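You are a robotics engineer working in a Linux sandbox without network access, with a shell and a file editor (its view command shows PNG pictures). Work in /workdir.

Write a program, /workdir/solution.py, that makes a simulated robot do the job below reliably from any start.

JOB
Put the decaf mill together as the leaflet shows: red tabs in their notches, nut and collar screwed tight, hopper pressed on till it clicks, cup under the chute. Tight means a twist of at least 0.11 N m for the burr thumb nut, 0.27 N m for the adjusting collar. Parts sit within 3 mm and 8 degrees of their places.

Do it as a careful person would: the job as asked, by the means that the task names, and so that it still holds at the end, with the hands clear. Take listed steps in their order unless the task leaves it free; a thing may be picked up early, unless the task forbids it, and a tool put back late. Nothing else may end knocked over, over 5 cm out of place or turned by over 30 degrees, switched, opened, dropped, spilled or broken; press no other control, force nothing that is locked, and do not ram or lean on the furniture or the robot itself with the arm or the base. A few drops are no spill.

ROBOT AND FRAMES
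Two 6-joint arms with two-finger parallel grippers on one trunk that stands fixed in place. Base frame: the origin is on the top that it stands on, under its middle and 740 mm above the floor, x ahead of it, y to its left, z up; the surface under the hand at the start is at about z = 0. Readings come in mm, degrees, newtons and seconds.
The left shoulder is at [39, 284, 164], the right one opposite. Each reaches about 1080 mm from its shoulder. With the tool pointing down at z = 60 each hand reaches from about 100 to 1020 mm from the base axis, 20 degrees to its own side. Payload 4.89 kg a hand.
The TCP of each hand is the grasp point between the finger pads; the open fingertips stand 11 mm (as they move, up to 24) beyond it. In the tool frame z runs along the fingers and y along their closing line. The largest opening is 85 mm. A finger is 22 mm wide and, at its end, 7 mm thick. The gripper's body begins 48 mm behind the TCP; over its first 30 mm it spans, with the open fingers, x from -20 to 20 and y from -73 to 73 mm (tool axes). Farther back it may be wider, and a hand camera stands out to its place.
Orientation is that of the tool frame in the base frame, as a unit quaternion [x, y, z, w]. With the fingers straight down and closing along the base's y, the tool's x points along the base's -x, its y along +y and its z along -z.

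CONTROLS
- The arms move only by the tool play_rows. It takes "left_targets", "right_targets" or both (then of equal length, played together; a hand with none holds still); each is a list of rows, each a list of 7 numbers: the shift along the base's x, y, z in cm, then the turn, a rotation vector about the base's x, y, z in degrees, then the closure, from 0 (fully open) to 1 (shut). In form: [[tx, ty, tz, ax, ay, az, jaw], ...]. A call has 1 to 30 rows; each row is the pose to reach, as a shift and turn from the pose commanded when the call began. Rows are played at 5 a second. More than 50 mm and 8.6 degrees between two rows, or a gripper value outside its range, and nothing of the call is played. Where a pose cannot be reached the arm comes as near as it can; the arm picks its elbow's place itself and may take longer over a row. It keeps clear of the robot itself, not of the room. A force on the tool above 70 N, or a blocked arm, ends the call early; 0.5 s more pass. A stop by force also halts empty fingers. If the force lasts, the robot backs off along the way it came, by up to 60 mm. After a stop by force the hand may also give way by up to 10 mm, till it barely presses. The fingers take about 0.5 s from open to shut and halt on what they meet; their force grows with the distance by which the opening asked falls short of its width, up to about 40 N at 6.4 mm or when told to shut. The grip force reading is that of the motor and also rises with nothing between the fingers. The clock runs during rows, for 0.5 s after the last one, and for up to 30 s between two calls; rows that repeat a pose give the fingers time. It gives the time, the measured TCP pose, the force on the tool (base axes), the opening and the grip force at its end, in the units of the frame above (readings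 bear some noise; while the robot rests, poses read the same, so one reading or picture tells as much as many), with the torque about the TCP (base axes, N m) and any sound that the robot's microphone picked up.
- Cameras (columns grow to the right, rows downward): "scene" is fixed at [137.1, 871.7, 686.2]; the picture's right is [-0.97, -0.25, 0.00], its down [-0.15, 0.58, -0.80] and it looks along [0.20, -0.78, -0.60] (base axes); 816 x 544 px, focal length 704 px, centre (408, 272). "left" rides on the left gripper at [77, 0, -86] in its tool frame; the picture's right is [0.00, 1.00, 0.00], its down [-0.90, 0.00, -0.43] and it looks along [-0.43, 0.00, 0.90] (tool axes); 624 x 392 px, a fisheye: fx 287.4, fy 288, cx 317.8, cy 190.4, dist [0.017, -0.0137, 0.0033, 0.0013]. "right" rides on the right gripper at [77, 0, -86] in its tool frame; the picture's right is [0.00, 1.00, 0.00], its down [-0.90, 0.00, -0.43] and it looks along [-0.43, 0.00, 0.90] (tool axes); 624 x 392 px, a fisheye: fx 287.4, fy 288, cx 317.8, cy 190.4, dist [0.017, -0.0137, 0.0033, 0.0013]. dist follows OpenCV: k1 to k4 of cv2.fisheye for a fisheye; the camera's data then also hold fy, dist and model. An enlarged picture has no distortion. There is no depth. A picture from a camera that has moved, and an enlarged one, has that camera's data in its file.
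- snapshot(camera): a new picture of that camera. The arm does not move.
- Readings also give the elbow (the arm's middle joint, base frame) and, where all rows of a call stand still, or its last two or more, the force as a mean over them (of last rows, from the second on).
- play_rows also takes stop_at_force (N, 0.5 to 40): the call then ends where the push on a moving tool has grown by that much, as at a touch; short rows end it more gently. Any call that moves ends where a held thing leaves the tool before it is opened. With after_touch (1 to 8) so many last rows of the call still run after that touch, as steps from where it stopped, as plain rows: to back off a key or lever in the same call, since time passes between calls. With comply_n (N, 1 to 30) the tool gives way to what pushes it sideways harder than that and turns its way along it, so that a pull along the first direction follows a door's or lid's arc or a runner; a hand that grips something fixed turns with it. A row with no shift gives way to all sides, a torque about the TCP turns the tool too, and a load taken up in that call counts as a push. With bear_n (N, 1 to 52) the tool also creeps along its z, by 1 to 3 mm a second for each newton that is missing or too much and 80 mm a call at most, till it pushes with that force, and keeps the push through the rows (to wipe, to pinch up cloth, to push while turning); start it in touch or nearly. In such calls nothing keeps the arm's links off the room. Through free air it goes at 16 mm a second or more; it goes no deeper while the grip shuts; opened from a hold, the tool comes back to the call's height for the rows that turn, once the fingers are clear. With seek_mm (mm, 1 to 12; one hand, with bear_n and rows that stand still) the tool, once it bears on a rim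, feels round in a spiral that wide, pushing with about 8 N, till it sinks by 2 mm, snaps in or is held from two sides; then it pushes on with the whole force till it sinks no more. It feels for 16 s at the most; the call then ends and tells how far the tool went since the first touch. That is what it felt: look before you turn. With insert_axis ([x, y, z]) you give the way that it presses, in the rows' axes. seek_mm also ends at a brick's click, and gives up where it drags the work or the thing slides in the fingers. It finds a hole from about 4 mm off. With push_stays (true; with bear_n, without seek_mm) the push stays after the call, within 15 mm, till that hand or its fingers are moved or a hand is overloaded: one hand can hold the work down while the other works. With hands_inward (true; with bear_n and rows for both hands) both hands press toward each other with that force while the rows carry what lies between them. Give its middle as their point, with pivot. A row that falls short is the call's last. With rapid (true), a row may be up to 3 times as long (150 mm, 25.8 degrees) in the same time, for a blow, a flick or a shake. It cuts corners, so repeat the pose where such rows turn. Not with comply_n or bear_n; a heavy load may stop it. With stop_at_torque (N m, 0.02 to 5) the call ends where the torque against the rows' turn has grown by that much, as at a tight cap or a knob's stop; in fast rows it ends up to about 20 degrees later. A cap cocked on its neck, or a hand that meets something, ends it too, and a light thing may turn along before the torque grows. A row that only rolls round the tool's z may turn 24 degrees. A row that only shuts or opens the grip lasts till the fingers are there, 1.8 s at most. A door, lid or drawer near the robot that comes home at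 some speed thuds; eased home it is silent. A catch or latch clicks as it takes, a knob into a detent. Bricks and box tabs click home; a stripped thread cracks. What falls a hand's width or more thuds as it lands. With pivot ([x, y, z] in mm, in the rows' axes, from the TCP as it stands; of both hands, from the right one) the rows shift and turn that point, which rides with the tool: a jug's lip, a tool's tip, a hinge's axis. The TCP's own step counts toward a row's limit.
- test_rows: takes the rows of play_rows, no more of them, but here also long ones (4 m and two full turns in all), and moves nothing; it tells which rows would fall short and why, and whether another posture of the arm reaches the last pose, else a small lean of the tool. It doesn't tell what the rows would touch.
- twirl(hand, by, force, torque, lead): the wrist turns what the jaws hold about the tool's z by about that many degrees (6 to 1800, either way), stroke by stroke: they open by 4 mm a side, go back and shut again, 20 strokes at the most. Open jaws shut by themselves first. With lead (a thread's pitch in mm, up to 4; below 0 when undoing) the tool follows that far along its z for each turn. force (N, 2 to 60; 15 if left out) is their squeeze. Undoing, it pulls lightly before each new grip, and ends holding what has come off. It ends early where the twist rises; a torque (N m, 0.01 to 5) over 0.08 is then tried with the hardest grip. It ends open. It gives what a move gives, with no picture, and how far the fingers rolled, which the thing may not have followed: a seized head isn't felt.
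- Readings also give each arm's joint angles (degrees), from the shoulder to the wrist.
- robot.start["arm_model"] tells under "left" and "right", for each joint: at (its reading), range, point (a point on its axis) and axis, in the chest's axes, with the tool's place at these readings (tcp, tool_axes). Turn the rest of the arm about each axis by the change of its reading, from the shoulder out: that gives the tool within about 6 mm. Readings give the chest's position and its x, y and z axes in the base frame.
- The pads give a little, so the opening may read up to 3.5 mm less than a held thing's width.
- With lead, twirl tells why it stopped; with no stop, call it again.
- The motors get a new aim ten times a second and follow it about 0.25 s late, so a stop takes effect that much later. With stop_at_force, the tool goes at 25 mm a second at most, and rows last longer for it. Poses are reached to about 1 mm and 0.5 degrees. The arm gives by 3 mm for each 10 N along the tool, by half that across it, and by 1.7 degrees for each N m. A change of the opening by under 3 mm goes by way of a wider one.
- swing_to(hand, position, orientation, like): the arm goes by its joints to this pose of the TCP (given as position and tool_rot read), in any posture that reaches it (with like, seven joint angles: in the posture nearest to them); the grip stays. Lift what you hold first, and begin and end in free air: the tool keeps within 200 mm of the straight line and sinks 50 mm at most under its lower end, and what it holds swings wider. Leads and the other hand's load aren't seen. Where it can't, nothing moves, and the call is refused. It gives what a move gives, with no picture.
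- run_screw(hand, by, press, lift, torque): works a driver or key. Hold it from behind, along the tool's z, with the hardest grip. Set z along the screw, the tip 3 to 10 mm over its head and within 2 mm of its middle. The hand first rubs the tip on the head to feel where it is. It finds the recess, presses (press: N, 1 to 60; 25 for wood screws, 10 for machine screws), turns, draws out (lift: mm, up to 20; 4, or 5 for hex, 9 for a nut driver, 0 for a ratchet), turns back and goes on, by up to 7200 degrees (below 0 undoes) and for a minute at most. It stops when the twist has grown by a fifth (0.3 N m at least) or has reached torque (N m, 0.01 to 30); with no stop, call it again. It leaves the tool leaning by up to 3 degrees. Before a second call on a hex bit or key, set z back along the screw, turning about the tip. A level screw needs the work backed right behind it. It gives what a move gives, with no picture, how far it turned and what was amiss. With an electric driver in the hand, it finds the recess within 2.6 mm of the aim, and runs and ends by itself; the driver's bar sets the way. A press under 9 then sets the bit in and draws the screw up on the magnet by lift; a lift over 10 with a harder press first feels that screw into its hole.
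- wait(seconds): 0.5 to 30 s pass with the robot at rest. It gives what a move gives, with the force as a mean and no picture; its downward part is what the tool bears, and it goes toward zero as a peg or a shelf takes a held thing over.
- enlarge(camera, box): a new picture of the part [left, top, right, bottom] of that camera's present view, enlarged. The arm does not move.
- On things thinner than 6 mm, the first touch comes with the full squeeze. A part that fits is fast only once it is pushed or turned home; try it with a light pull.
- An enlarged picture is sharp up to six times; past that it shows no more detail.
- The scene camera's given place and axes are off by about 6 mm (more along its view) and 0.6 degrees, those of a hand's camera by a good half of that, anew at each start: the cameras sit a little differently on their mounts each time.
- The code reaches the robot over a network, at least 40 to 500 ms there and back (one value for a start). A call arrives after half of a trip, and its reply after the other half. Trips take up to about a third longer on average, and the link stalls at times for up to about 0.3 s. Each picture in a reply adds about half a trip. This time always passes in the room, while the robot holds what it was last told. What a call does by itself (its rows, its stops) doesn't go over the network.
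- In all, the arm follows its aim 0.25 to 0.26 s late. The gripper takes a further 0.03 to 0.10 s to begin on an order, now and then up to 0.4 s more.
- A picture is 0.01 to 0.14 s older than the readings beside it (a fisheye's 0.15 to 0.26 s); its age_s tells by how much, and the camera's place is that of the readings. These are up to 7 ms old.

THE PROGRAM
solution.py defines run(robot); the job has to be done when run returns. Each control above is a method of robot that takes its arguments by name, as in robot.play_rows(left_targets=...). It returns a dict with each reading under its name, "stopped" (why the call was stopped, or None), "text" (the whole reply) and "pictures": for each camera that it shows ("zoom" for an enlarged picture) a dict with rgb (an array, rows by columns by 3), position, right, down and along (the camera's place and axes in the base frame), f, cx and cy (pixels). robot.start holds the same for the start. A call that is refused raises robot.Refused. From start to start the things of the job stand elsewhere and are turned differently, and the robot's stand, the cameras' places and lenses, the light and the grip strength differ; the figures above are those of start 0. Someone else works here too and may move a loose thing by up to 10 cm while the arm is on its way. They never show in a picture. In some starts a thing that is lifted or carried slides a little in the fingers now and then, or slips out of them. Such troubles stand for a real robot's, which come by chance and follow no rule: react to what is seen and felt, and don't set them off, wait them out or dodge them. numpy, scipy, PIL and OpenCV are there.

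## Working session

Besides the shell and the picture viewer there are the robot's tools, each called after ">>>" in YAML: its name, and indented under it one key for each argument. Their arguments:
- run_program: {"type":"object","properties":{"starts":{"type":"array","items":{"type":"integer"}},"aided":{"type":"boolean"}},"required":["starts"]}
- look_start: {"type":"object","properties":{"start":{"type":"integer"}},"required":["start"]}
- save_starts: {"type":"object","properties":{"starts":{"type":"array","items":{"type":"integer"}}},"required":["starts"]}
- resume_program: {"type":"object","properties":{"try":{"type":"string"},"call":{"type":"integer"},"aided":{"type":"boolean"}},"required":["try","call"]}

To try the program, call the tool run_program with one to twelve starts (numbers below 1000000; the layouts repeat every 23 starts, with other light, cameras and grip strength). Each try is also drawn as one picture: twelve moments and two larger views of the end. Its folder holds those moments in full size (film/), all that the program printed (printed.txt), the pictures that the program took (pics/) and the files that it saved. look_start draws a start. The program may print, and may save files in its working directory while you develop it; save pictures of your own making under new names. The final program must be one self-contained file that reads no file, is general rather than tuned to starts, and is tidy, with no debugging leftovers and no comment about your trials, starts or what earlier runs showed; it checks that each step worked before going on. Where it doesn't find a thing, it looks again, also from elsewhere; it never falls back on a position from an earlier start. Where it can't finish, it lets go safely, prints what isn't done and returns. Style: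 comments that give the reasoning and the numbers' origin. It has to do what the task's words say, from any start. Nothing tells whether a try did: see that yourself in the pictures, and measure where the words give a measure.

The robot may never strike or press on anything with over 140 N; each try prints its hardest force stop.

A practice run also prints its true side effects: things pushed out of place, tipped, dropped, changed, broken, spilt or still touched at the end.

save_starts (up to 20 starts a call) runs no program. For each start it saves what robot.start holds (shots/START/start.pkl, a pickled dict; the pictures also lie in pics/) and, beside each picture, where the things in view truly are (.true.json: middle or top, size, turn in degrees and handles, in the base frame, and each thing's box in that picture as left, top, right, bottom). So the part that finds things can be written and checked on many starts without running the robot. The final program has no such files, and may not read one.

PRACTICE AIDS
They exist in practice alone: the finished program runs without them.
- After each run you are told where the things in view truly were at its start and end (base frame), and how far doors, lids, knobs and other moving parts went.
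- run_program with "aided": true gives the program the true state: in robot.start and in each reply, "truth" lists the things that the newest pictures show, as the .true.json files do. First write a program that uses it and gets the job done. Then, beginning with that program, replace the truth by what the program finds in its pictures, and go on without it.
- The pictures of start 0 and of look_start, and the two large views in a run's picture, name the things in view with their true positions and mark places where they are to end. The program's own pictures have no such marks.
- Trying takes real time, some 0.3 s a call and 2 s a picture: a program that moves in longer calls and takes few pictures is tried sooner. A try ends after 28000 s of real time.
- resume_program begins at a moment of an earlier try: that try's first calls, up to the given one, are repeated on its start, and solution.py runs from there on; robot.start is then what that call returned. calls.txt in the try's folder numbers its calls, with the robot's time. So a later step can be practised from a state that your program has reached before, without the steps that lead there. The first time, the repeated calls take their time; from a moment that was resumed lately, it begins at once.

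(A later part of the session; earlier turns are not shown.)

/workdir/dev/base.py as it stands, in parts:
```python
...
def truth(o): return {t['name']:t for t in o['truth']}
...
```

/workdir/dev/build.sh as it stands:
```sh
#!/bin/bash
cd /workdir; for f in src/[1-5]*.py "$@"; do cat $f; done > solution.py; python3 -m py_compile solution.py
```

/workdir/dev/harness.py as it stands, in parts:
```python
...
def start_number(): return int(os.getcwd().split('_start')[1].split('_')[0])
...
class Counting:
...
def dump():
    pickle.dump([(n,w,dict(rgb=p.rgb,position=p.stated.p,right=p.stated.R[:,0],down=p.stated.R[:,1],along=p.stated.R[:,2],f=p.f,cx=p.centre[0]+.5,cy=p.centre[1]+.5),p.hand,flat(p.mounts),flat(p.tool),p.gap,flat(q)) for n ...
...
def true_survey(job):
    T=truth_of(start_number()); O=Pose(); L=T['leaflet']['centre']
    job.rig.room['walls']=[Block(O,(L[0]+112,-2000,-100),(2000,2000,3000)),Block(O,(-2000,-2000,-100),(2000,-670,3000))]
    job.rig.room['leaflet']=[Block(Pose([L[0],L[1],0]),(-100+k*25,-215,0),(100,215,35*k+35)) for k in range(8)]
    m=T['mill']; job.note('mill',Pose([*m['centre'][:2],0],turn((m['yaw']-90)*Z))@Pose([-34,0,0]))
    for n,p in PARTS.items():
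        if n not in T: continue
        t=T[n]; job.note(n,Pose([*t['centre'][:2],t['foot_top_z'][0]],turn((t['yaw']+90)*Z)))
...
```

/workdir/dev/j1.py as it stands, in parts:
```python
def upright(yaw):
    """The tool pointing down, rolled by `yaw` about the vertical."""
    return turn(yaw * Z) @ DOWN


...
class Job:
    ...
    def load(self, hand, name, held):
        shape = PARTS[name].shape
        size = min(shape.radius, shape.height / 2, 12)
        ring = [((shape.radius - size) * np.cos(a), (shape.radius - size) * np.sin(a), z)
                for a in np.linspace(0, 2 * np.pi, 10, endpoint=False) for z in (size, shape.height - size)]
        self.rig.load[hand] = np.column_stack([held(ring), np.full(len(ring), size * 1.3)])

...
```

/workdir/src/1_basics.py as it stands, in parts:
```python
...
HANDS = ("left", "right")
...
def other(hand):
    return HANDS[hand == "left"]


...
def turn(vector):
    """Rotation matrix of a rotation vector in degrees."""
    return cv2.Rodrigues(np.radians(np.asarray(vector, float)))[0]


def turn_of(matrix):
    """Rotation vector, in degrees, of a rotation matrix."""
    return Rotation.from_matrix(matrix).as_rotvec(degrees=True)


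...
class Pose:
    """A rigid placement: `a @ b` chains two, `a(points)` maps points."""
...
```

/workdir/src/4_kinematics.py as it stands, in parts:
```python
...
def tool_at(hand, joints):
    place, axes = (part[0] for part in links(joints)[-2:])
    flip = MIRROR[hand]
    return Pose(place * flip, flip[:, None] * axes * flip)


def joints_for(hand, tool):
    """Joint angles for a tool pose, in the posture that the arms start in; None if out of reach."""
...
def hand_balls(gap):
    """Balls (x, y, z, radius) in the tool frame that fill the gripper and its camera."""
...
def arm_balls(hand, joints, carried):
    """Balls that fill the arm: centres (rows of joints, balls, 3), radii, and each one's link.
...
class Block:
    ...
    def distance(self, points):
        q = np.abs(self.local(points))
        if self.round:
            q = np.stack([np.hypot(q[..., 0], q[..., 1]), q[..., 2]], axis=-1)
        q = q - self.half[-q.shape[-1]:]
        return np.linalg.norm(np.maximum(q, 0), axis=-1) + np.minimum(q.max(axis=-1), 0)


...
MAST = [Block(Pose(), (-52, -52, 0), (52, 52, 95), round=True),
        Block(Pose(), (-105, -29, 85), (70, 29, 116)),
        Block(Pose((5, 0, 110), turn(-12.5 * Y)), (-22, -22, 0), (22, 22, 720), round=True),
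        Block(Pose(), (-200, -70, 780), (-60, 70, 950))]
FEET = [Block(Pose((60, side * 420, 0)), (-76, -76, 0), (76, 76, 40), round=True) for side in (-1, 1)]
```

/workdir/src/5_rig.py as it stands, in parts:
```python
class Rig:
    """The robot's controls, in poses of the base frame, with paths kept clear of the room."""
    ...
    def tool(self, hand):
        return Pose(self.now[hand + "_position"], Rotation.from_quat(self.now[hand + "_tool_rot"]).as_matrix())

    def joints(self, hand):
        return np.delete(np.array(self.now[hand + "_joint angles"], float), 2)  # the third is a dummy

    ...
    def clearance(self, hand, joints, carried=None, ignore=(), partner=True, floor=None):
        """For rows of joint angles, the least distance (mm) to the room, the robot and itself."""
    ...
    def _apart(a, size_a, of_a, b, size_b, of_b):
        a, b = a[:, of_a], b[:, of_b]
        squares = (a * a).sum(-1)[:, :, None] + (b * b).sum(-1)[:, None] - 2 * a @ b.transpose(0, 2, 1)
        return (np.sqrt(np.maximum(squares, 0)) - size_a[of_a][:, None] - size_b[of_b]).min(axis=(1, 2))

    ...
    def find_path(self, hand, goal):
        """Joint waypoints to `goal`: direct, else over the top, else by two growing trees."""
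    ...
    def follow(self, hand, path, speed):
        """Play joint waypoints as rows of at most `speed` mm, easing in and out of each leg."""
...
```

>>> run_program:
  starts: [29,35,40,14,15,16,18,19,20,21]
  aided: true

```text
start 29: the program ran to its end; ended at 28 s after 19 calls; force stops 0; side effects: none; picture: runs/022_start29/film.png
truly, at the start (base frame, mm): decaf mill middle [207.0, 10.0, 84.0], turned -100.0 degrees; grounds sweeper middle [59.0, 275.0, 7.0], turned 22.0 degrees; cone burr middle [352.0, 241.0, 17.0], turned -143.0 degrees; ring burr middle [129.0, 130.0, 26.0], turned 90.0 degrees; hopper seal middle [380.0, -91.0, 9.0], turned -115.0 degrees; small hopper lid middle [105.0, -252.0, 20.0], turned -79.0 degrees; grounds cup middle [217.0, -137.0, 36.0], turned 144.0 degrees; burr thumb nut middle [211.0, 300.0, 15.0], turned 26.0 degrees; adjusting collar middle [251.0, 231.0, 17.0], turned 6.0 degrees; small hopper middle [260.0, -258.0, 44.0], turned -170.0 degrees; mill leaflet middle [510.0, 256.0, 133.0], turned -89.0 degrees
truly, at the end (base frame, mm): decaf mill middle [207.0, 10.0, 84.0], turned -100.0 degrees; grounds sweeper middle [59.0, 275.0, 7.0], turned 22.0 degrees; cone burr middle [352.0, 241.0, 17.0], turned -143.0 degrees; ring burr middle [129.0, 130.0, 26.0], turned 90.0 degrees; hopper seal middle [380.0, -91.0, 9.0], turned -115.0 degrees; small hopper lid middle [105.0, -252.0, 20.0], turned -79.0 degrees; grounds cup middle [217.0, -137.0, 36.0], turned 144.0 degrees; burr thumb nut middle [211.0, 300.0, 15.0], turned 26.0 degrees; adjusting collar middle [251.0, 231.0, 17.0], turned 6.0 degrees; small hopper middle [260.0, -258.0, 44.0], turned -170.0 degrees; mill parts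 board middle [240.0, 220.0, 4.0], turned -90.0 degrees; green t-shirt middle [153.0, 633.0, 44.0]; mill leaflet middle [510.0, 256.0, 133.0], turned -89.0 degrees
sweeper the right arm did not get where it was sent (None) 
 want [ 69.18 274.36 100.98] [  78.12   33.04   83.84  116.89   90.   -101.88] 
 got [ 88.2 264.  114.3] [ 76.3  31.2  84.5 115.2  89.8 -97.5] [ 75.1 -35.  105.   70.1  90.1  17.8] ['clock: 28.2', 'left_position: [-11.4, 168.3, 404.2]', 'left_tool_rot: [0.479, 0.878, 0.0, 0.0]', 'left_force: [-0.6, -0.1, 0.7]', 'left_torque: [-0.01, 0.01, -0.01]', 'left_finger_gap: 85.4', 'left_grip_force: 0.1', 'left_joint angles: [75.1, -35.0, 0.0, 105.0, 70.1, 90.1, 17.8]', 'left_elbow: [-8.7, 654.7, 512.3]', 'right_position: [88.2, 264.0, 114.3]', 'right_tool_rot: [0.999, -0.054, -0.002, 0.004]', 'right_force: [0.6, 0.1, -0.6]', 'right_torque: [-0.01, 0.02, 0.0]', 'right_finger_gap: 85.4', 'right_grip_force: 0.0', 'right_joint angles: [76.3, 31.2, 0.0, 84.5, 115.2, 89.8, -97.5]', 'right_elbow: [102.6, -204.2, 528.4]', 'right hand out of reach, approached as far as the arm can: row 25 (row 25: the arm would meet the other arm; short by 10.0 mm and 2.0 degrees)', "right joints allow a turn about the tool's z of: [140.0, 0.0]", 'chest position: [-0.2, -0.2, 164.1]', 'chest axes: [[1.0, 0.0, 0.0], [0.0, 1.0, 0.0], [0.0, 0.0, 1.0]]', 'head pan, tilt: [-10.8, 65.7]'] ['stopped', 'text', 'clock', 'left_position', 'left_tool_rot', 'left_force', 'left_torque', 'left_finger_gap', 'left_grip_force', 'left_joint angles', 'left_elbow', 'right_position', 'right_tool_rot', 'right_force', 'right_torque', 'right_finger_gap', 'right_grip_force', 'right_joint angles', 'right_elbow', 'right hand out of reach, approached as far as the arm can', "right joints allow a turn about the tool's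 z of", 'chest position', 'chest axes', 'head pan, tilt', 'truth', 'pictures']

start 35: the program ran to its end; ended at 22 s after 20 calls; force stops 0; side effects: none; picture: runs/022_start35/film.png
truly, at the start (base frame, mm): decaf mill middle [274.0, -3.0, 84.0], turned 97.0 degrees; grounds sweeper middle [149.0, 299.0, 15.0], turned 141.0 degrees; cone burr middle [252.0, 199.0, 17.0], turned -77.0 degrees; ring burr middle [12.0, 208.0, 18.0], turned 78.0 degrees; hopper seal middle [138.0, -125.0, 13.0], turned -87.0 degrees; small hopper lid middle [121.0, -255.0, 20.0], turned 42.0 degrees; grounds cup middle [292.0, -171.0, 36.0], turned -109.0 degrees; burr thumb nut middle [102.0, 53.0, 7.0], turned 66.0 degrees; adjusting collar middle [247.0, 315.0, 17.0], turned -75.0 degrees; small hopper middle [328.0, -314.0, 41.0], turned 155.0 degrees; mill leaflet middle [518.0, 268.0, 133.0], turned -90.0 degrees; mill fittings board middle [250.0, -197.0, 4.0], turned -87.0 degrees
truly, at the end (base frame, mm): decaf mill middle [274.0, -3.0, 84.0], turned 97.0 degrees; grounds sweeper middle [149.0, 299.0, 15.0], turned 141.0 degrees; cone burr middle [252.0, 199.0, 17.0], turned -77.0 degrees; ring burr middle [12.0, 208.0, 18.0], turned 78.0 degrees; hopper seal middle [138.0, -125.0, 13.0], turned -87.0 degrees; small hopper lid middle [121.0, -255.0, 20.0], turned 42.0 degrees; grounds cup middle [292.0, -171.0, 36.0], turned -109.0 degrees; burr thumb nut middle [102.0, 53.0, 7.0], turned 66.0 degrees; adjusting collar middle [247.0, 315.0, 17.0], turned -75.0 degrees; small hopper middle [328.0, -314.0, 41.0], turned 155.0 degrees; mill parts board middle [240.0, 220.0, 4.0], turned -90.0 degrees; mill leaflet middle [518.0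, 268.0, 133.0], turned -90.0 degrees; green t-shirt middle [153.0, 633.0, 44.0]; mill fittings board middle [250.0, -197.0, 4.0], turned -87.0 degrees
ok [ -12.72  -48.9   152.19  103.29   90.   -102.72]
ok [-12.6  -50.25 152.4  102.14  90.   -72.6 ]
collar the left arm did not get where it was sent (None) 
 want [238.42 319.7  111.28] [-11.55 -50.75 152.47 101.72  90.   -41.55] 
 got [248.3 322.2 119.1] [-11.7 -47.7 150.6 102.2  90.  -98.3] [ 18.7 -13.2  94.   62.   84.   17.7] ['clock: 22.0', 'left_position: [248.3, 322.2, 119.1]', 'left_tool_rot: [0.686, 0.728, -0.005, -0.004]', 'left_force: [0.9, 0.2, 0.3]', 'left_torque: [0.0, -0.02, -0.01]', 'left_finger_gap: 85.2', 'left_grip_force: 0.1', 'left_joint angles: [-11.7, -47.7, 0.0, 150.6, 102.2, 90.0, -98.3]', 'left_elbow: [-248.8, 351.0, 450.2]', "left hand out of reach, approached as far as the arm can: row 1 (row 1: the arm would meet the robot's body; short by 1.0 mm and 3.0 degrees)", 'right_position: [299.4, -170.6, 380.2]', 'right_tool_rot: [0.0, 0.985, -0.002, -0.172]', 'right_force: [0.1, -0.2, 0.1]', 'right_torque: [0.0, 0.01, 0.0]', 'right_finger_gap: 85.1', 'right_grip_force: 0.0', 'right_joint angles: [18.7, -13.2, 0.0, 94.0, 62.0, 84.0, 17.7]', 'right_elbow: [-35.1, -444.1, 578.0]', "left joints allow a turn about the tool's z of: [70.0, -190.0]", 'chest position: [0.0, 0.2, 164.0]', 'chest axes: [[1.0, 0.0, 0.0], [0.0, 1.0, 0.0], [0.0, 0.0, 1.0]]'] ['stopped', 'text', 'clock', 'left_position', 'left_tool_rot', 'left_force', 'left_torque', 'left_finger_gap', 'left_grip_force', 'left_joint angles', 'left_elbow', 'left hand out of reach, approached as far as the arm can', 'right_position', 'right_tool_rot', 'right_force', 'right_torque', 'right_finger_gap', 'right_grip_force', 'right_joint angles', 'right_elbow',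 "left joints allow a turn about the tool's z of", 'chest position', 'chest axes', 'truth', 'pictures']

start 40: the program ran to its end; ended at 40 s after 26 calls; force stops 0; side effects: none; picture: runs/022_start40/film.png
truly, at the start (base frame, mm): decaf mill middle [286.0, 1.0, 84.0], turned -100.0 degrees; grounds sweeper middle [95.0, -44.0, 7.0], turned 24.0 degrees; cone burr middle [266.0, 338.0, 13.0], turned -149.0 degrees; ring burr middle [107.0, 155.0, 24.0], turned 114.0 degrees; hopper seal middle [103.0, -154.0, 10.0], turned 24.0 degrees; small hopper lid middle [168.0, -253.0, 22.0], turned -176.0 degrees; grounds cup middle [186.0, -357.0, 28.0], turned -153.0 degrees; burr thumb nut middle [307.0, 206.0, 15.0], turned -86.0 degrees; adjusting collar middle [173.0, 295.0, 17.0], turned 83.0 degrees; small hopper middle [366.0, -297.0, 42.0], turned -149.0 degrees; mill leaflet middle [512.0, 297.0, 133.0], turned -88.0 degrees; mill parts board middle [240.0, 220.0, 4.0], turned -90.0 degrees
truly, at the end (base frame, mm): decaf mill middle [286.0, 1.0, 84.0], turned -100.0 degrees; grounds sweeper middle [95.0, -44.0, 7.0], turned 24.0 degrees; cone burr middle [266.0, 338.0, 13.0], turned -149.0 degrees; ring burr middle [107.0, 155.0, 24.0], turned 114.0 degrees; hopper seal middle [103.0, -154.0, 10.0], turned 24.0 degrees; small hopper lid middle [168.0, -253.0, 22.0], turned -176.0 degrees; grounds cup middle [186.0, -357.0, 28.0], turned -153.0 degrees; burr thumb nut middle [307.0, 206.0, 15.0], turned -86.0 degrees; adjusting collar middle [173.0, 295.0, 17.0], turned 83.0 degrees; small hopper middle [366.0, -297.0, 42.0], turned -149.0 degrees; mill fittings board middle [243.0, -207.0, 4.0], turned -89.0 degrees
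ok [  70.36   44.63   60.45  105.08   90.   -109.64]
ok [ 70.34  43.93  61.7  105.63  90.   -79.66]
ok [ 70.49  43.37  62.69 106.07  90.   -49.51]
ok [ 70.78  43.1   63.19 106.28  90.   -19.22]
ok [ 71.12  43.17  63.05 106.22  90.    11.12]
cup the left arm did not get where it was sent (None) 
 want [ 178.18 -352.6   122.43] [ 71.43  43.59  62.32 105.9   90.    41.43] 
 got [ 190.1 -357.1  131.7] [ 70.7  43.3  61.8 106.7  89.9  37.5] [ 29.  -25.1  59.9  34.7  89.8  16.7] ['clock: 39.6', 'left_position: [190.1, -357.1, 131.7]', 'left_tool_rot: [0.286, 0.958, -0.011, 0.008]', 'left_force: [0.5, -0.4, -0.6]', 'left_torque: [-0.01, 0.0, 0.01]', 'left_finger_gap: 84.9', 'left_grip_force: 0.0', 'left_joint angles: [70.7, 43.3, 0.0, 61.8, 106.7, 89.9, 37.5]', 'left_elbow: [153.1, 141.3, 474.6]', 'left hand out of reach, approached as far as the arm can: row 19 (row 19: the arm would meet the other arm; short by 17.0 mm and 4.0 degrees)', 'right_position: [119.8, -232.8, 628.8]', 'right_tool_rot: [-0.107, 0.994, 0.001, -0.002]', 'right_force: [0.0, -0.8, 0.3]', 'right_torque: [0.03, 0.0, -0.02]', 'right_finger_gap: 85.1', 'right_grip_force: 0.1', 'right_joint angles: [29.0, -25.1, 0.0, 59.9, 34.7, 89.8, 16.7]', 'right_elbow: [-104.0, -501.3, 549.2]', "left joints allow a turn about the tool's z of: [0.0, -20.0]", 'chest position: [0.0, 0.0, 164.1]', 'chest axes: [[1.0, 0.0, 0.0], [0.0, 1.0, 0.0], [0.0, 0.0, 1.0]]'] ['stopped', 'text', 'clock', 'left_position', 'left_tool_rot', 'left_force', 'left_torque', 'left_finger_gap', 'left_grip_force', 'left_joint angles', 'left_elbow', 'left hand out of reach, approached as far as the arm can', 'right_position', 'right_tool_rot', 'right_force', 'right_torque', 'right_finger_gap', 'right_grip_force', 'right_joint angles', 'right_elbow',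 "left joints allow a turn about the tool's z of", 'chest position', 'chest axes', 'truth', 'pictures']

start 14: the program ran to its end; ended at 18 s after 17 calls; force stops 0; side effects: none; picture: runs/022_start14/film.png
truly, at the start (base frame, mm): decaf mill middle [350.0, 0.0, 84.0], turned -102.0 degrees; grounds sweeper middle [141.0, 50.0, 7.0], turned 11.0 degrees; cone burr middle [323.0, 204.0, 17.0], turned 83.0 degrees; ring burr middle [295.0, 263.0, 26.0], turned -176.0 degrees; hopper seal middle [314.0, -130.0, 13.0], turned -35.0 degrees; small hopper lid middle [157.0, -158.0, 14.0], turned 135.0 degrees; grounds cup middle [310.0, -226.0, 36.0], turned 73.0 degrees; burr thumb nut middle [307.0, 101.0, 7.0], turned -101.0 degrees; adjusting collar middle [391.0, 260.0, 17.0], turned -94.0 degrees; small hopper middle [153.0, -36.0, 36.0], turned -94.0 degrees; mill leaflet middle [601.0, 329.0, 133.0], turned -90.0 degrees; mill fittings board middle [340.0, -200.0, 4.0], turned -90.0 degrees; mill parts board middle [340.0, 220.0, 4.0], turned -90.0 degrees
truly, at the end (base frame, mm): decaf mill middle [350.0, 0.0, 84.0], turned -102.0 degrees; grounds sweeper middle [141.0, 50.0, 7.0], turned 11.0 degrees; cone burr middle [323.0, 204.0, 17.0], turned 83.0 degrees; ring burr middle [295.0, 263.0, 26.0], turned -176.0 degrees; hopper seal middle [314.0, -130.0, 13.0], turned -35.0 degrees; small hopper lid middle [157.0, -158.0, 14.0], turned 135.0 degrees; grounds cup middle [310.0, -226.0, 36.0], turned 73.0 degrees; burr thumb nut middle [307.0, 101.0, 7.0], turned -101.0 degrees; adjusting collar middle [391.0, 260.0, 17.0], turned -94.0 degrees; small hopper middle [153.0, -36.0, 36.0], turned -94.0 degrees;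 mill fittings board middle [340.0, -200.0, 4.0], turned -90.0 degrees; mill parts board middle [340.0, 220.0, 4.0], turned -90.0 degrees; mill leaflet middle [601.0, 329.0, 133.0], turned -90.0 degrees

start 15: the program ran to its end; ended at 20 s after 17 calls; force stops 0; side effects: none; picture: runs/022_start15/film.png
truly, at the start (base frame, mm): decaf mill middle [289.0, 46.0, 84.0], turned -90.0 degrees; grounds sweeper middle [312.0, 159.0, 13.0], turned 19.0 degrees; cone burr middle [387.0, 355.0, 17.0], turned 46.0 degrees; ring burr middle [49.0, 282.0, 18.0], turned 90.0 degrees; hopper seal middle [89.0, -84.0, 5.0], turned -118.0 degrees; small hopper lid middle [322.0, -95.0, 22.0], turned -10.0 degrees; grounds cup middle [439.0, -91.0, 32.0], turned 176.0 degrees; burr thumb nut middle [464.0, 49.0, 7.0], turned -49.0 degrees; adjusting collar middle [101.0, 148.0, 9.0], turned 76.0 degrees; small hopper middle [313.0, -216.0, 44.0], turned -174.0 degrees; mill leaflet middle [551.0, 325.0, 133.0], turned -91.0 degrees; mill fittings board middle [293.0, -150.0, 4.0], turned -90.0 degrees
truly, at the end (base frame, mm): decaf mill middle [289.0, 46.0, 84.0], turned -90.0 degrees; grounds sweeper middle [312.0, 159.0, 13.0], turned 19.0 degrees; cone burr middle [387.0, 355.0, 17.0], turned 46.0 degrees; ring burr middle [49.0, 282.0, 18.0], turned 90.0 degrees; hopper seal middle [89.0, -84.0, 5.0], turned -118.0 degrees; small hopper lid middle [322.0, -95.0, 22.0], turned -10.0 degrees; grounds cup middle [439.0, -91.0, 32.0], turned 176.0 degrees; burr thumb nut middle [464.0, 49.0, 7.0], turned -49.0 degrees; adjusting collar middle [101.0, 148.0, 9.0], turned 76.0 degrees; small hopper middle [313.0, -216.0, 44.0], turned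 -174.0 degrees; mill fittings board middle [293.0, -150.0, 4.0], turned -90.0 degrees; mill parts board middle [290.0, 270.0, 4.0], turned -90.0 degrees; mill leaflet middle [551.0, 325.0, 133.0], turned -91.0 degrees

start 16: the program ran to its end; ended at 15 s after 17 calls; force stops 0; side effects: none; picture: runs/022_start16/film.png
truly, at the start (base frame, mm): decaf mill middle [337.0, -44.0, 84.0], turned -84.0 degrees; grounds sweeper middle [123.0, -19.0, 7.0], turned -52.0 degrees; cone burr middle [348.0, 177.0, 17.0], turned 28.0 degrees; ring burr middle [319.0, 356.0, 18.0], turned -130.0 degrees; hopper seal middle [411.0, -343.0, 13.0], turned 41.0 degrees; small hopper lid middle [295.0, -195.0, 22.0], turned 65.0 degrees; grounds cup middle [376.0, 98.0, 36.0], turned -92.0 degrees; burr thumb nut middle [184.0, 319.0, 7.0], turned -35.0 degrees; adjusting collar middle [211.0, 87.0, 15.0], turned 69.0 degrees; small hopper middle [495.0, -4.0, 36.0], turned -91.0 degrees; mill leaflet middle [603.0, 271.0, 133.0], turned -91.0 degrees; mill parts board middle [339.0, 172.0, 4.0], turned -88.0 degrees; mill fittings board middle [337.0, -247.0, 4.0], turned -94.0 degrees
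truly, at the end (base frame, mm): decaf mill middle [337.0, -44.0, 84.0], turned -84.0 degrees; grounds sweeper middle [123.0, -19.0, 7.0], turned -52.0 degrees; cone burr middle [348.0, 177.0, 17.0], turned 28.0 degrees; ring burr middle [319.0, 356.0, 18.0], turned -130.0 degrees; hopper seal middle [411.0, -343.0, 13.0], turned 41.0 degrees; small hopper lid middle [295.0, -195.0, 22.0], turned 65.0 degrees; grounds cup middle [376.0, 98.0, 36.0], turned -92.0 degrees; burr thumb nut middle [184.0, 319.0, 7.0], turned -35.0 degrees; adjusting collar middle [211.0, 87.0, 15.0], turned 69.0 degrees; small hopper middle [495.0, -4.0, 36.0], turned -91.0 degrees; mill parts board middle [339.0, 172.0, 4.0], turned -88.0 degrees; mill fittings board middle [337.0, -247.0, 4.0], turned -94.0 degrees; mill leaflet middle [603.0, 271.0, 133.0], turned -91.0 degrees

start 18: the program ran to its end; ended at 17 s after 17 calls; force stops 0; side effects: none; picture: runs/022_start18/film.png
truly, at the start (base frame, mm): decaf mill middle [331.0, 29.0, 84.0], turned -81.0 degrees; grounds sweeper middle [425.0, 338.0, 12.0], turned -149.0 degrees; cone burr middle [245.0, 236.0, 17.0], turned 162.0 degrees; ring burr middle [214.0, 336.0, 22.0], turned -133.0 degrees; hopper seal middle [455.0, -155.0, 13.0], turned 179.0 degrees; small hopper lid middle [216.0, -271.0, 21.0], turned -40.0 degrees; grounds cup middle [133.0, -116.0, 28.0], turned -172.0 degrees; burr thumb nut middle [306.0, 127.0, 15.0], turned 110.0 degrees; adjusting collar middle [428.0, 170.0, 17.0], turned -139.0 degrees; small hopper middle [342.0, -189.0, 44.0], turned -154.0 degrees; mill leaflet middle [589.0, 282.0, 133.0], turned -88.0 degrees; mill fittings board middle [344.0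, -193.0, 4.0], turned -90.0 degrees
truly, at the end (base frame, mm): decaf mill middle [331.0, 29.0, 84.0], turned -81.0 degrees; grounds sweeper middle [425.0, 338.0, 12.0], turned -149.0 degrees; cone burr middle [245.0, 236.0, 17.0], turned 162.0 degrees; ring burr middle [214.0, 336.0, 22.0], turned -133.0 degrees; hopper seal middle [455.0, -155.0, 13.0], turned 179.0 degrees; small hopper lid middle [216.0, -271.0, 21.0], turned -40.0 degrees; grounds cup middle [133.0, -116.0, 28.0], turned -172.0 degrees; burr thumb nut middle [306.0, 127.0, 15.0], turned 110.0 degrees; adjusting collar middle [428.0, 170.0, 17.0], turned -139.0 degrees; small hopper middle [342.0, -189.0, 44.0], turned -154.0 degrees; mill fittings board middle [344.0, -193.0, 4.0], turned -90.0 degrees; mill parts board middle [340.0, 220.0, 4.0], turned -90.0 degrees; mill leaflet middle [589.0, 282.0, 133.0], turned -88.0 degrees

start 19: the program ran to its end; ended at 15 s after 17 calls; force stops 0; side effects: none; picture: runs/022_start19/film.png
truly, at the start (base frame, mm): decaf mill middle [300.0, 48.0, 84.0], turned 93.0 degrees; grounds sweeper middle [197.0, 306.0, 15.0], turned 92.0 degrees; cone burr middle [136.0, 288.0, 17.0], turned 162.0 degrees; ring burr middle [342.0, 283.0, 26.0], turned 51.0 degrees; hopper seal middle [263.0, -167.0, 13.0], turned 86.0 degrees; small hopper lid middle [125.0, -22.0, 18.0], turned 104.0 degrees; grounds cup middle [122.0, -206.0, 36.0], turned 118.0 degrees; adjusting collar middle [84.0, 104.0, 9.0], turned -54.0 degrees; small hopper middle [338.0, -329.0, 36.0], turned -172.0 degrees; mill leaflet middle [507.0, 375.0, 133.0], turned -93.0 degrees; mill parts board middle [240.0, 270.0, 4.0], turned -90.0 degrees
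truly, at the end (base frame, mm): decaf mill middle [300.0, 48.0, 84.0], turned 93.0 degrees; grounds sweeper middle [197.0, 306.0, 15.0], turned 92.0 degrees; cone burr middle [136.0, 288.0, 17.0], turned 162.0 degrees; ring burr middle [342.0, 283.0, 26.0], turned 51.0 degrees; hopper seal middle [263.0, -167.0, 13.0], turned 86.0 degrees; small hopper lid middle [125.0, -22.0, 18.0], turned 104.0 degrees; grounds cup middle [122.0, -206.0, 36.0], turned 118.0 degrees; burr thumb nut middle [23.0, 288.0, 7.0], turned 130.0 degrees; adjusting collar middle [84.0, 104.0, 9.0], turned -54.0 degrees; small hopper middle [338.0, -329.0, 36.0], turned -172.0 degrees; mill fittings board middle [240.0, -150.0, 4.0], turned -90.0 degrees; mill parts board middle [240.0, 270.0, 4.0], turned -90.0 degrees; mill leaflet middle [507.0, 375.0, 133.0], turned -93.0 degrees

start 20: the program ran to its end; ended at 14 s after 17 calls; force stops 0; side effects: none; picture: runs/022_start20/film.png
truly, at the start (base frame, mm): decaf mill middle [336.0, 5.0, 84.0], turned -91.0 degrees; grounds sweeper middle [238.0, 108.0, 13.0], turned 93.0 degrees; cone burr middle [228.0, 320.0, 17.0], turned -60.0 degrees; ring burr middle [186.0, 13.0, 18.0], turned -156.0 degrees; hopper seal middle [162.0, 140.0, 5.0], turned 80.0 degrees; small hopper lid middle [170.0, -242.0, 18.0], turned 71.0 degrees; grounds cup middle [451.0, -167.0, 36.0], turned -94.0 degrees; burr thumb nut middle [404.0, 365.0, 7.0], turned -24.0 degrees; adjusting collar middle [302.0, 243.0, 17.0], turned 111.0 degrees; small hopper middle [326.0, -221.0, 44.0], turned -88.0 degrees; mill leaflet middle [621.0, 323.0, 133.0], turned -90.0 degrees
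truly, at the end (base frame, mm): decaf mill middle [336.0, 5.0, 84.0], turned -91.0 degrees; grounds sweeper middle [238.0, 108.0, 13.0], turned 93.0 degrees; cone burr middle [228.0, 320.0, 17.0], turned -60.0 degrees; ring burr middle [186.0, 13.0, 18.0], turned -156.0 degrees; hopper seal middle [162.0, 140.0, 5.0], turned 80.0 degrees; small hopper lid middle [170.0, -242.0, 18.0], turned 71.0 degrees; grounds cup middle [451.0, -167.0, 36.0], turned -94.0 degrees; burr thumb nut middle [404.0, 365.0, 7.0], turned -24.0 degrees; adjusting collar middle [302.0, 243.0, 17.0], turned 111.0 degrees; small hopper middle [326.0, -221.0, 44.0], turned -88.0 degrees; mill fittings board middle [332.0, -197.0, 4.0], turned -97.0 degrees; mill parts board middle [340.0, 220.0, 4.0], turned -90.0 degrees

start 21: the program ran to its end; ended at 15 s after 17 calls; force stops 0; side effects: none; picture: runs/022_start21/film.png
truly, at the start (base frame, mm): decaf mill middle [340.0, 10.0, 84.0], turned -90.0 degrees; grounds sweeper middle [330.0, 269.0, 15.0], turned 89.0 degrees; cone burr middle [446.0, 126.0, 17.0], turned -37.0 degrees; ring burr middle [194.0, 338.0, 19.0], turned -129.0 degrees; hopper seal middle [332.0, -134.0, 13.0], turned -98.0 degrees; small hopper lid middle [295.0, -295.0, 22.0], turned -162.0 degrees; grounds cup middle [114.0, -65.0, 28.0], turned 89.0 degrees; burr thumb nut middle [402.0, 398.0, 7.0], turned 128.0 degrees; adjusting collar middle [186.0, 45.0, 9.0], turned 64.0 degrees; small hopper middle [517.0, 1.0, 36.0], turned 48.0 degrees; mill leaflet middle [583.0, 319.0, 133.0], turned -89.0 degrees; mill parts board middle [340.0, 220.0, 4.0], turned -90.0 degrees
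truly, at the end (base frame, mm): decaf mill middle [340.0, 10.0, 84.0], turned -90.0 degrees; grounds sweeper middle [330.0, 269.0, 15.0], turned 89.0 degrees; cone burr middle [446.0, 126.0, 17.0], turned -37.0 degrees; ring burr middle [194.0, 338.0, 19.0], turned -129.0 degrees; hopper seal middle [332.0, -134.0, 13.0], turned -98.0 degrees; small hopper lid middle [295.0, -295.0, 22.0], turned -162.0 degrees; grounds cup middle [114.0, -65.0, 28.0], turned 89.0 degrees; burr thumb nut middle [402.0, 398.0, 7.0], turned 128.0 degrees; adjusting collar middle [186.0, 45.0, 9.0], turned 64.0 degrees; small hopper middle [517.0, 1.0, 36.0], turned 48.0 degrees; mill fittings board middle [340.0, -200.0, 4.0], turned -90.0 degrees; mill parts board middle [340.0, 220.0, 4.0], turned -90.0 degrees; mill leaflet middle [583.0, 319.0, 133.0], turned -89.0 degrees
```

```bash
cd /workdir
cat > dev/r3.py <<'EOF'
def run(robot):
    job=Job(Counting(robot)); rig=job.rig; true_survey(job); rng=np.random.default_rng(start_number()); out=[]
    rig.room={k:v for k,v in rig.room.items() if k in('walls','leaflet')}; rig.floor=0
    for trial in range(6):
        h=HANDS[trial%2]; o=other(h)
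        for _ in range(50):
            pan,(lean,bend)=rng.uniform(-90,90),((-15,95),(-35,105),(-25,60),(-5,25))[rng.integers(4)]
            park=np.array([pan,lean,bend,lean+bend,90,0.])
            try:
                rig.floor=200
                if rig.clearance(o,park[None])[0]>40: rig.follow(o,rig.find_path(o,park),42); break
            except Trouble as e: print(e)
        rig.floor=-50; n=0
        while n<70:
            p=np.array([rng.uniform(-30,330),rng.uniform(-420,420),rng.uniform(10,260)])
            R=turn(rng.normal(0,10,3)*[1,1,0])@upright(rng.uniform(-180,180)); q=joints_for(h,Pose(p,R))
            if q is None: continue
            way=np.linspace(rig.joints(h),q,31)[1:]; c=rig.clearance(h,way)
            if c.min()>35 or c[:15].min()<35: continue
            k=int(np.argmax(c<70)); last=int(np.argmax(c<-10)) if (c<-10).any() else 29
            way=np.vstack([way[:k:max(1,k//6)],np.linspace(way[k],way[last],30)])[:60]
            way=np.vstack([way[:-30],np.linspace(way[-30],way[-1],30-len(way[:-30]))])
            start=rig.tool(h); poses=[tool_at(h,w) for w in way]
            rows=[np.concatenate([(P.p-start.p)/10,turn_of(P.R@start.R.T),[0]]).tolist() for P in poses]
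            try: r=robot.test_rows(**{h+'_targets':rows})
            except robot.Refused as e: print('refused',e); n+=1; continue
            n+=1; out.append((h,way,rig.joints(o),{k:v for k,v in r.items() if k not in('truth','pictures')}))
            if len(out)<4: print(out[-1][3])
    pickle.dump(out,open('guard.pkl','wb'))
EOF
dev/build.sh dev/j1.py dev/harness.py dev/r3.py
```

```text
(no output)
```

>>> run_program:
  starts: [14,20]
  aided: true

```text
start 14: the program ran to its end; ended at 166 s after 426 calls; force stops 0; side effects: none; picture: runs/023_start14/film.png
truly, at the start (base frame, mm): decaf mill middle [350.0, 0.0, 84.0], turned -102.0 degrees; grounds sweeper middle [141.0, 50.0, 7.0], turned 11.0 degrees; cone burr middle [323.0, 204.0, 17.0], turned 83.0 degrees; ring burr middle [295.0, 263.0, 26.0], turned -176.0 degrees; hopper seal middle [314.0, -130.0, 13.0], turned -35.0 degrees; small hopper lid middle [157.0, -158.0, 14.0], turned 135.0 degrees; grounds cup middle [310.0, -226.0, 36.0], turned 73.0 degrees; burr thumb nut middle [307.0, 101.0, 7.0], turned -101.0 degrees; adjusting collar middle [391.0, 260.0, 17.0], turned -94.0 degrees; small hopper middle [153.0, -36.0, 36.0], turned -94.0 degrees; mill leaflet middle [601.0, 329.0, 133.0], turned -90.0 degrees; mill fittings board middle [340.0, -200.0, 4.0], turned -90.0 degrees; mill parts board middle [340.0, 220.0, 4.0], turned -90.0 degrees
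truly, at the end (base frame, mm): decaf mill middle [350.0, 0.0, 84.0], turned -102.0 degrees; grounds sweeper middle [141.0, 50.0, 7.0], turned 11.0 degrees; cone burr middle [323.0, 204.0, 17.0], turned 83.0 degrees; ring burr middle [295.0, 263.0, 26.0], turned -176.0 degrees; hopper seal middle [314.0, -130.0, 13.0], turned -35.0 degrees; small hopper lid middle [157.0, -158.0, 14.0], turned 135.0 degrees; grounds cup middle [310.0, -226.0, 36.0], turned 73.0 degrees; burr thumb nut middle [307.0, 101.0, 7.0], turned -101.0 degrees; adjusting collar middle [391.0, 260.0, 17.0], turned -94.0 degrees; small hopper middle [153.0, -36.0, 36.0], turned -94.0 degrees; mill fittings board middle [340.0, -200.0, 4.0], turned -90.0 degrees
{'stopped': None, 'text': 'every row is in reach', 'every row is in reach': ''}
{'stopped': None, 'text': 'left hand would fall short: row 22, 23, 24, 25, 26, 27, 28, 29, 30 (row 22: the arm would meet the other arm; short by 5.0 mm and 1.0 degrees; no clear posture reaches the last pose from here; it does with the tool turned by [-4.0, -14.0, 0.0] degrees about the base axes)', 'left hand would fall short': 'row 22, 23, 24, 25, 26, 27, 28, 29, 30 (row 22: the arm would meet the other arm; short by 5.0 mm and 1.0 degrees; no clear posture reaches the last pose from here; it does with the tool turned by [-4.0, -14.0, 0.0] degrees about the base axes)'}
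{'stopped': None, 'text': 'left hand would fall short: row 16, 17, 18, 19, 20, 21, 22, 23, 24, 25, 26, 27, 28, 29, 30 (row 16: joint 6 at its end (1 is at the shoulder); short by 2.0 mm and 65.0 degrees; another posture of the arm reaches the last pose)', 'left hand would fall short': 'row 16, 17, 18, 19, 20, 21, 22, 23, 24, 25, 26, 27, 28, 29, 30 (row 16: joint 6 at its end (1 is at the shoulder); short by 2.0 mm and 65.0 degrees; another posture of the arm reaches the last pose)'}

start 20: the program ran to its end; ended at 65 s after 426 calls; force stops 0; side effects: none; picture: runs/023_start20/film.png
truly, at the start (base frame, mm): decaf mill middle [336.0, 5.0, 84.0], turned -91.0 degrees; grounds sweeper middle [238.0, 108.0, 13.0], turned 93.0 degrees; cone burr middle [228.0, 320.0, 17.0], turned -60.0 degrees; ring burr middle [186.0, 13.0, 18.0], turned -156.0 degrees; hopper seal middle [162.0, 140.0, 5.0], turned 80.0 degrees; small hopper lid middle [170.0, -242.0, 18.0], turned 71.0 degrees; grounds cup middle [451.0, -167.0, 36.0], turned -94.0 degrees; burr thumb nut middle [404.0, 365.0, 7.0], turned -24.0 degrees; adjusting collar middle [302.0, 243.0, 17.0], turned 111.0 degrees; small hopper middle [326.0, -221.0, 44.0], turned -88.0 degrees; mill leaflet middle [621.0, 323.0, 133.0], turned -90.0 degrees
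truly, at the end (base frame, mm): decaf mill middle [336.0, 5.0, 84.0], turned -91.0 degrees; grounds sweeper middle [238.0, 108.0, 13.0], turned 93.0 degrees; cone burr middle [228.0, 320.0, 17.0], turned -60.0 degrees; ring burr middle [186.0, 13.0, 18.0], turned -156.0 degrees; hopper seal middle [162.0, 140.0, 5.0], turned 80.0 degrees; small hopper lid middle [170.0, -242.0, 18.0], turned 71.0 degrees; grounds cup middle [451.0, -167.0, 36.0], turned -94.0 degrees; burr thumb nut middle [404.0, 365.0, 7.0], turned -24.0 degrees; adjusting collar middle [302.0, 243.0, 17.0], turned 111.0 degrees; small hopper middle [326.0, -221.0, 44.0], turned -88.0 degrees
{'stopped': None, 'text': 'every row is in reach', 'every row is in reach': ''}
{'stopped': None, 'text': "left hand would fall short: row 27, 28, 29, 30 (row 27: the arm would meet the robot's body; short by 6.0 mm and 1.0 degrees; no clear posture reaches the last pose from here; it does with the tool turned by [11.0, 10.0, -2.0] degrees about the base axes)", 'left hand would fall short': "row 27, 28, 29, 30 (row 27: the arm would meet the robot's body; short by 6.0 mm and 1.0 degrees; no clear posture reaches the last pose from here; it does with the tool turned by [11.0, 10.0, -2.0] degrees about the base axes)"}
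{'stopped': None, 'text': 'every row is in reach', 'every row is in reach': ''}
```

```bash
cd /workdir && cat > dev/g1.py <<'EOF'
exec(open('/workdir/dev/lib.py').read())
import re,collections
D=[]
for s in (14,20): D+=pickle.load(open(f'runs/023_start{s}/guard.pkl','rb'))
def cats(h,q,qo):
    hb=hand_balls(85); c,r,l=arm_balls(h,q,hb); c2,r2,l2=arm_balls(other(h),qo,hb); A=Rig._apart; out={}
    out['own34-0']=A(c,r,l>=3,c,r,l==0); out['own34-1']=A(c,r,l>=3,c,r,l==1); out['own4-2']=A(c,r,l==4,c,r,l==2)
    for k in range(5): out[f'oth{k}']=A(c,r,l>=0,c2,r2,l2==k)
    for k,b in enumerate(MAST+FEET): out[f'm{k}']=(b.distance(c[:,l>0])-r[l>0]).min(axis=1)
    return out
res=collections.defaultdict(list)
for h,way,qo,r in D:
    t=r['text']; m=re.search(r'\(row (\d+): ([^;]*);',t); C=cats(h,way,qo)
    if m is None:
        k=min(C,key=lambda k:C[k].min()); res['ok',k].append(C[k].min()); continue
    row=int(m[1])-1; why=m[2][:40]
    k=min(C,key=lambda k:C[k][row]); res[why,k].append(C[k][row])
for k in sorted(res): print(k,len(res[k]),np.percentile(res[k],[0,10,50,90,100]))
EOF
python3 dev/g1.py
```

```text
('joint 6 at its end (1 is at the shoulder', 'm1') 9 [ 9.15 12.68 34.31 65.74 75.9 ]
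('joint 6 at its end (1 is at the shoulder', 'm2') 10 [18.08 23.57 35.56 62.86 68.87]
('joint 6 at its end (1 is at the shoulder', 'm4') 36 [82.64 82.64 82.64 82.64 82.64]
('joint 6 at its end (1 is at the shoulder', 'm5') 21 [82.64 82.64 82.64 82.64 82.64]
('joint 6 at its end (1 is at the shoulder', 'oth0') 2 [39.59 41.55 49.39 57.24 59.2 ]
('joint 6 at its end (1 is at the shoulder', 'oth1') 4 [56.12 57.1  62.05 69.49 71.53]
('joint 6 at its end (1 is at the shoulder', 'oth2') 2 [65.37 65.4  65.54 65.67 65.7 ]
('joint 6 at its end (1 is at the shoulder', 'oth4') 15 [21.   30.65 58.7  70.17 77.7 ]
('joint 6 at its end (1 is at the shoulder', 'own34-0') 2 [61.05 62.99 70.72 78.45 80.39]
('joint 6 at its end (1 is at the shoulder', 'own4-2') 3 [78.53 78.73 79.54 80.33 80.52]
('ok', 'm0') 3 [-12.54  -8.52   7.56  47.73  57.77]
('ok', 'm1') 67 [-29.04 -15.84   8.28  28.78  80.59]
('ok', 'm2') 93 [-24.72 -16.08  11.17  43.94  81.52]
('ok', 'm4') 10 [82.64 82.64 82.64 82.64 82.64]
('ok', 'oth0') 13 [ 0.99 14.23 22.66 31.19 34.56]
('ok', 'oth1') 8 [-3.99 -2.91 10.51 28.73 29.68]
('ok', 'oth3') 7 [-12.12  -6.1   12.78  21.72  24.8 ]
('ok', 'oth4') 30 [-23.91  -3.1   21.28  32.47  34.78]
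('ok', 'own34-0') 27 [12.43 17.03 30.41 53.77 80.01]
('ok', 'own34-1') 6 [23.94 25.52 28.95 34.42 34.44]
('ok', 'own4-2') 3 [59.24 63.61 81.12 81.62 81.75]
('the arm would meet the other arm', 'm1') 1 [14.72 14.72 14.72 14.72 14.72]
('the arm would meet the other arm', 'm2') 2 [-9.43 -6.06  7.41 20.87 24.24]
('the arm would meet the other arm', 'oth0') 113 [-19.93   0.44  11.37  20.48  35.41]
('the arm would meet the other arm', 'oth1') 128 [-23.03 -11.13   7.9   28.65  43.81]
('the arm would meet the other arm', 'oth2') 20 [-13.29  16.53  25.06  33.2   38.91]
('the arm would meet the other arm', 'oth3') 4 [-15.54 -14.42 -11.21  -8.45  -7.53]
('the arm would meet the other arm', 'oth4') 76 [-15.31  -8.65  -1.91   4.16  21.  ]
("the arm would meet the robot's body", 'm0') 1 [-19. -19. -19. -19. -19.]
("the arm would meet the robot's body", 'm1') 5 [-16.99 -16.8  -13.59  -0.49   6.19]
("the arm would meet the robot's body", 'm2') 34 [-26.44 -24.26 -13.78  -5.2   19.93]
("the arm would meet the robot's body", 'm5') 1 [23.42 23.42 23.42 23.42 23.42]
("the arm would meet the robot's body", 'own34-0') 82 [ 3.34  9.84 18.1  26.   47.68]
("the arm would meet the robot's body", 'own34-1') 2 [12.26 12.71 14.48 16.26 16.71]
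```

```bash
cd /workdir && cat > dev/g2.py <<'EOF'
exec(open('/workdir/dev/lib.py').read())
import re,collections
D=[]
for s in (14,20): D+=pickle.load(open(f'runs/023_start{s}/guard.pkl','rb'))
hb=hand_balls(85)
names=['col']*4+['sh']*4+['up']*10+['elb']*4+['fore']*10+['w1']*4+['w2']*4+['w3']*3+['body','body','cam','cam','cable','body']+['fing']*(len(hb)-6); names=np.array(names)
G=list(dict.fromkeys(names))
good=collections.defaultdict(list); bad=[]
for h,way,qo,r in D:
    t=r['text']; m=re.search(r'\(row (\d+): ([^;]*); short by ([\d.]+)',t)
    if m and 'joint' in m[2]: continue
    c,rad,l=arm_balls(h,way,hb); c2,r2,l2=arm_balls(other(h),qo,hb); C={}
    for a in G[2:]:
        for b in G: C['oth',a,b]=Rig._apart(c,rad,names==a,c2,r2,names==b)
    for a in G[5:]:
        for b in G[:3]: C['own',a,b]=Rig._apart(c,rad,names==a,c,rad,names==b)
    for k,b in enumerate(MAST): C['mast',k]=(b.distance(c[:,l>0])-rad[l>0]).min(axis=1)
    n=30 if m is None else int(m[1])-1
    for k in C: good[k].append(C[k][:n].min() if n else 999)
    if m and n: bad.append((m[2],float(m[3]),{k:(C[k][n-1],C[k][n]) for k in C}))
ub={k:np.sort(v)[1] for k,v in good.items()}
res=collections.defaultdict(list)
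for why,sh,C in bad:
    ks=[k for k in C if (k[0]=='oth')==('other' in why)]
    k=min(ks,key=lambda k:C[k][1]-min(ub[k],30)); res[k].append((*C[k],sh))
for k in sorted(res,key=str):
    v=np.array(res[k])
    if len(v)>2: print(k,len(v),'ub %.0f'%ub[k],'lastgood',np.percentile(v[:,0],[10,50,90]),'firstbad',np.percentile(v[:,1],[10,50,90,100]),'short',np.median(v[:,2]))
EOF
python3 dev/g2.py
```

```text
('mast', 1) 5 ub -20 lastgood [-16.33 -10.32   4.72] firstbad [-16.8  -13.59  -0.49   6.19] short 5.0
('mast', 2) 33 ub -21 lastgood [-18.68  -9.     0.97] firstbad [-24.27 -14.49  -7.06  56.58] short 6.0
('oth', np.str_('body'), np.str_('up')) 4 ub 9 lastgood [ 7.77 16.77 26.51] firstbad [ 4.32 11.77 22.27 23.72] short 5.0
('oth', np.str_('cable'), np.str_('sh')) 10 ub 18 lastgood [17.44 25.92 38.76] firstbad [ 7.12 16.11 31.79 37.5 ] short 8.0
('oth', np.str_('cable'), np.str_('up')) 6 ub 2 lastgood [-1.5  17.83 28.86] firstbad [-4.91 14.77 26.11 27.07] short 5.0
('oth', np.str_('cam'), np.str_('col')) 5 ub 12 lastgood [12.65 16.97 22.51] firstbad [-19.09   6.96  10.42  11.57] short 9.0
('oth', np.str_('cam'), np.str_('sh')) 31 ub 6 lastgood [ 7.64 14.71 31.1 ] firstbad [-3.35  7.61 17.26 29.74] short 6.0
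('oth', np.str_('cam'), np.str_('up')) 23 ub -13 lastgood [-10.74  -0.98  10.1 ] firstbad [-13.96  -6.53   7.27   9.23] short 5.0
('oth', np.str_('fing'), np.str_('col')) 7 ub 16 lastgood [15.6  23.27 37.71] firstbad [ 3.98  9.61 22.15 25.55] short 8.0
('oth', np.str_('fing'), np.str_('sh')) 83 ub 7 lastgood [11.34 21.06 35.72] firstbad [ 4.15 14.44 25.68 38.68] short 6.0
('oth', np.str_('fing'), np.str_('up')) 27 ub -7 lastgood [-5.77 14.76 27.26] firstbad [-10.6    5.07  15.84  21.11] short 5.0
('oth', np.str_('w1'), np.str_('cable')) 6 ub -2 lastgood [-3.11  0.82  4.92] firstbad [-6.79 -2.28  1.67  3.18] short 5.0
('oth', np.str_('w1'), np.str_('elb')) 17 ub 26 lastgood [26.6  35.54 41.09] firstbad [22.46 32.54 38.95 40.91] short 5.0
('oth', np.str_('w1'), np.str_('up')) 12 ub 23 lastgood [23.19 35.29 47.88] firstbad [ 3.09 24.64 40.71 44.79] short 6.5
('oth', np.str_('w2'), np.str_('cable')) 9 ub -7 lastgood [-6.95 -2.57  4.96] firstbad [-10.5   -6.32   1.46   2.87] short 5.0
('oth', np.str_('w2'), np.str_('elb')) 5 ub 16 lastgood [17.53 35.75 42.14] firstbad [14.2  33.22 40.   40.73] short 5.0
('oth', np.str_('w2'), np.str_('fing')) 14 ub -5 lastgood [-4.49  0.44  3.78] firstbad [-8.49 -4.12 -0.75  0.45] short 6.5
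('oth', np.str_('w3'), np.str_('cable')) 13 ub -2 lastgood [-1.42  3.76 15.55] firstbad [-5.2  -0.24 14.03 21.  ] short 4.0
('oth', np.str_('w3'), np.str_('elb')) 21 ub 22 lastgood [24.94 33.46 55.75] firstbad [19.81 27.49 53.07 64.65] short 5.0
('oth', np.str_('w3'), np.str_('fing')) 22 ub -3 lastgood [-1.61  3.69  9.53] firstbad [-4.96 -1.03  6.51  8.35] short 5.0
('oth', np.str_('w3'), np.str_('sh')) 3 ub 30 lastgood [29.96 42.82 48.74] firstbad [21.2  21.9  25.65 26.58] short 5.0
('own', np.str_('cam'), np.str_('sh')) 7 ub 8 lastgood [ 7.91 11.2  14.46] firstbad [ 4.13  6.15  9.86 11.01] short 5.0
('own', np.str_('cam'), np.str_('up')) 4 ub 18 lastgood [18.46 20.26 20.8 ] firstbad [15.82 16.72 17.64 17.99] short 5.0
('own', np.str_('fing'), np.str_('col')) 4 ub 29 lastgood [29.73 31.07 32.99] firstbad [19.21 26.42 28.21 28.26] short 6.5
('own', np.str_('fing'), np.str_('sh')) 9 ub 13 lastgood [15.36 15.83 33.96] firstbad [11.51 13.46 24.21 33.63] short 6.0
('own', np.str_('fing'), np.str_('up')) 60 ub 26 lastgood [28.23 32.32 37.38] firstbad [21.86 27.44 33.09 54.59] short 6.0
```

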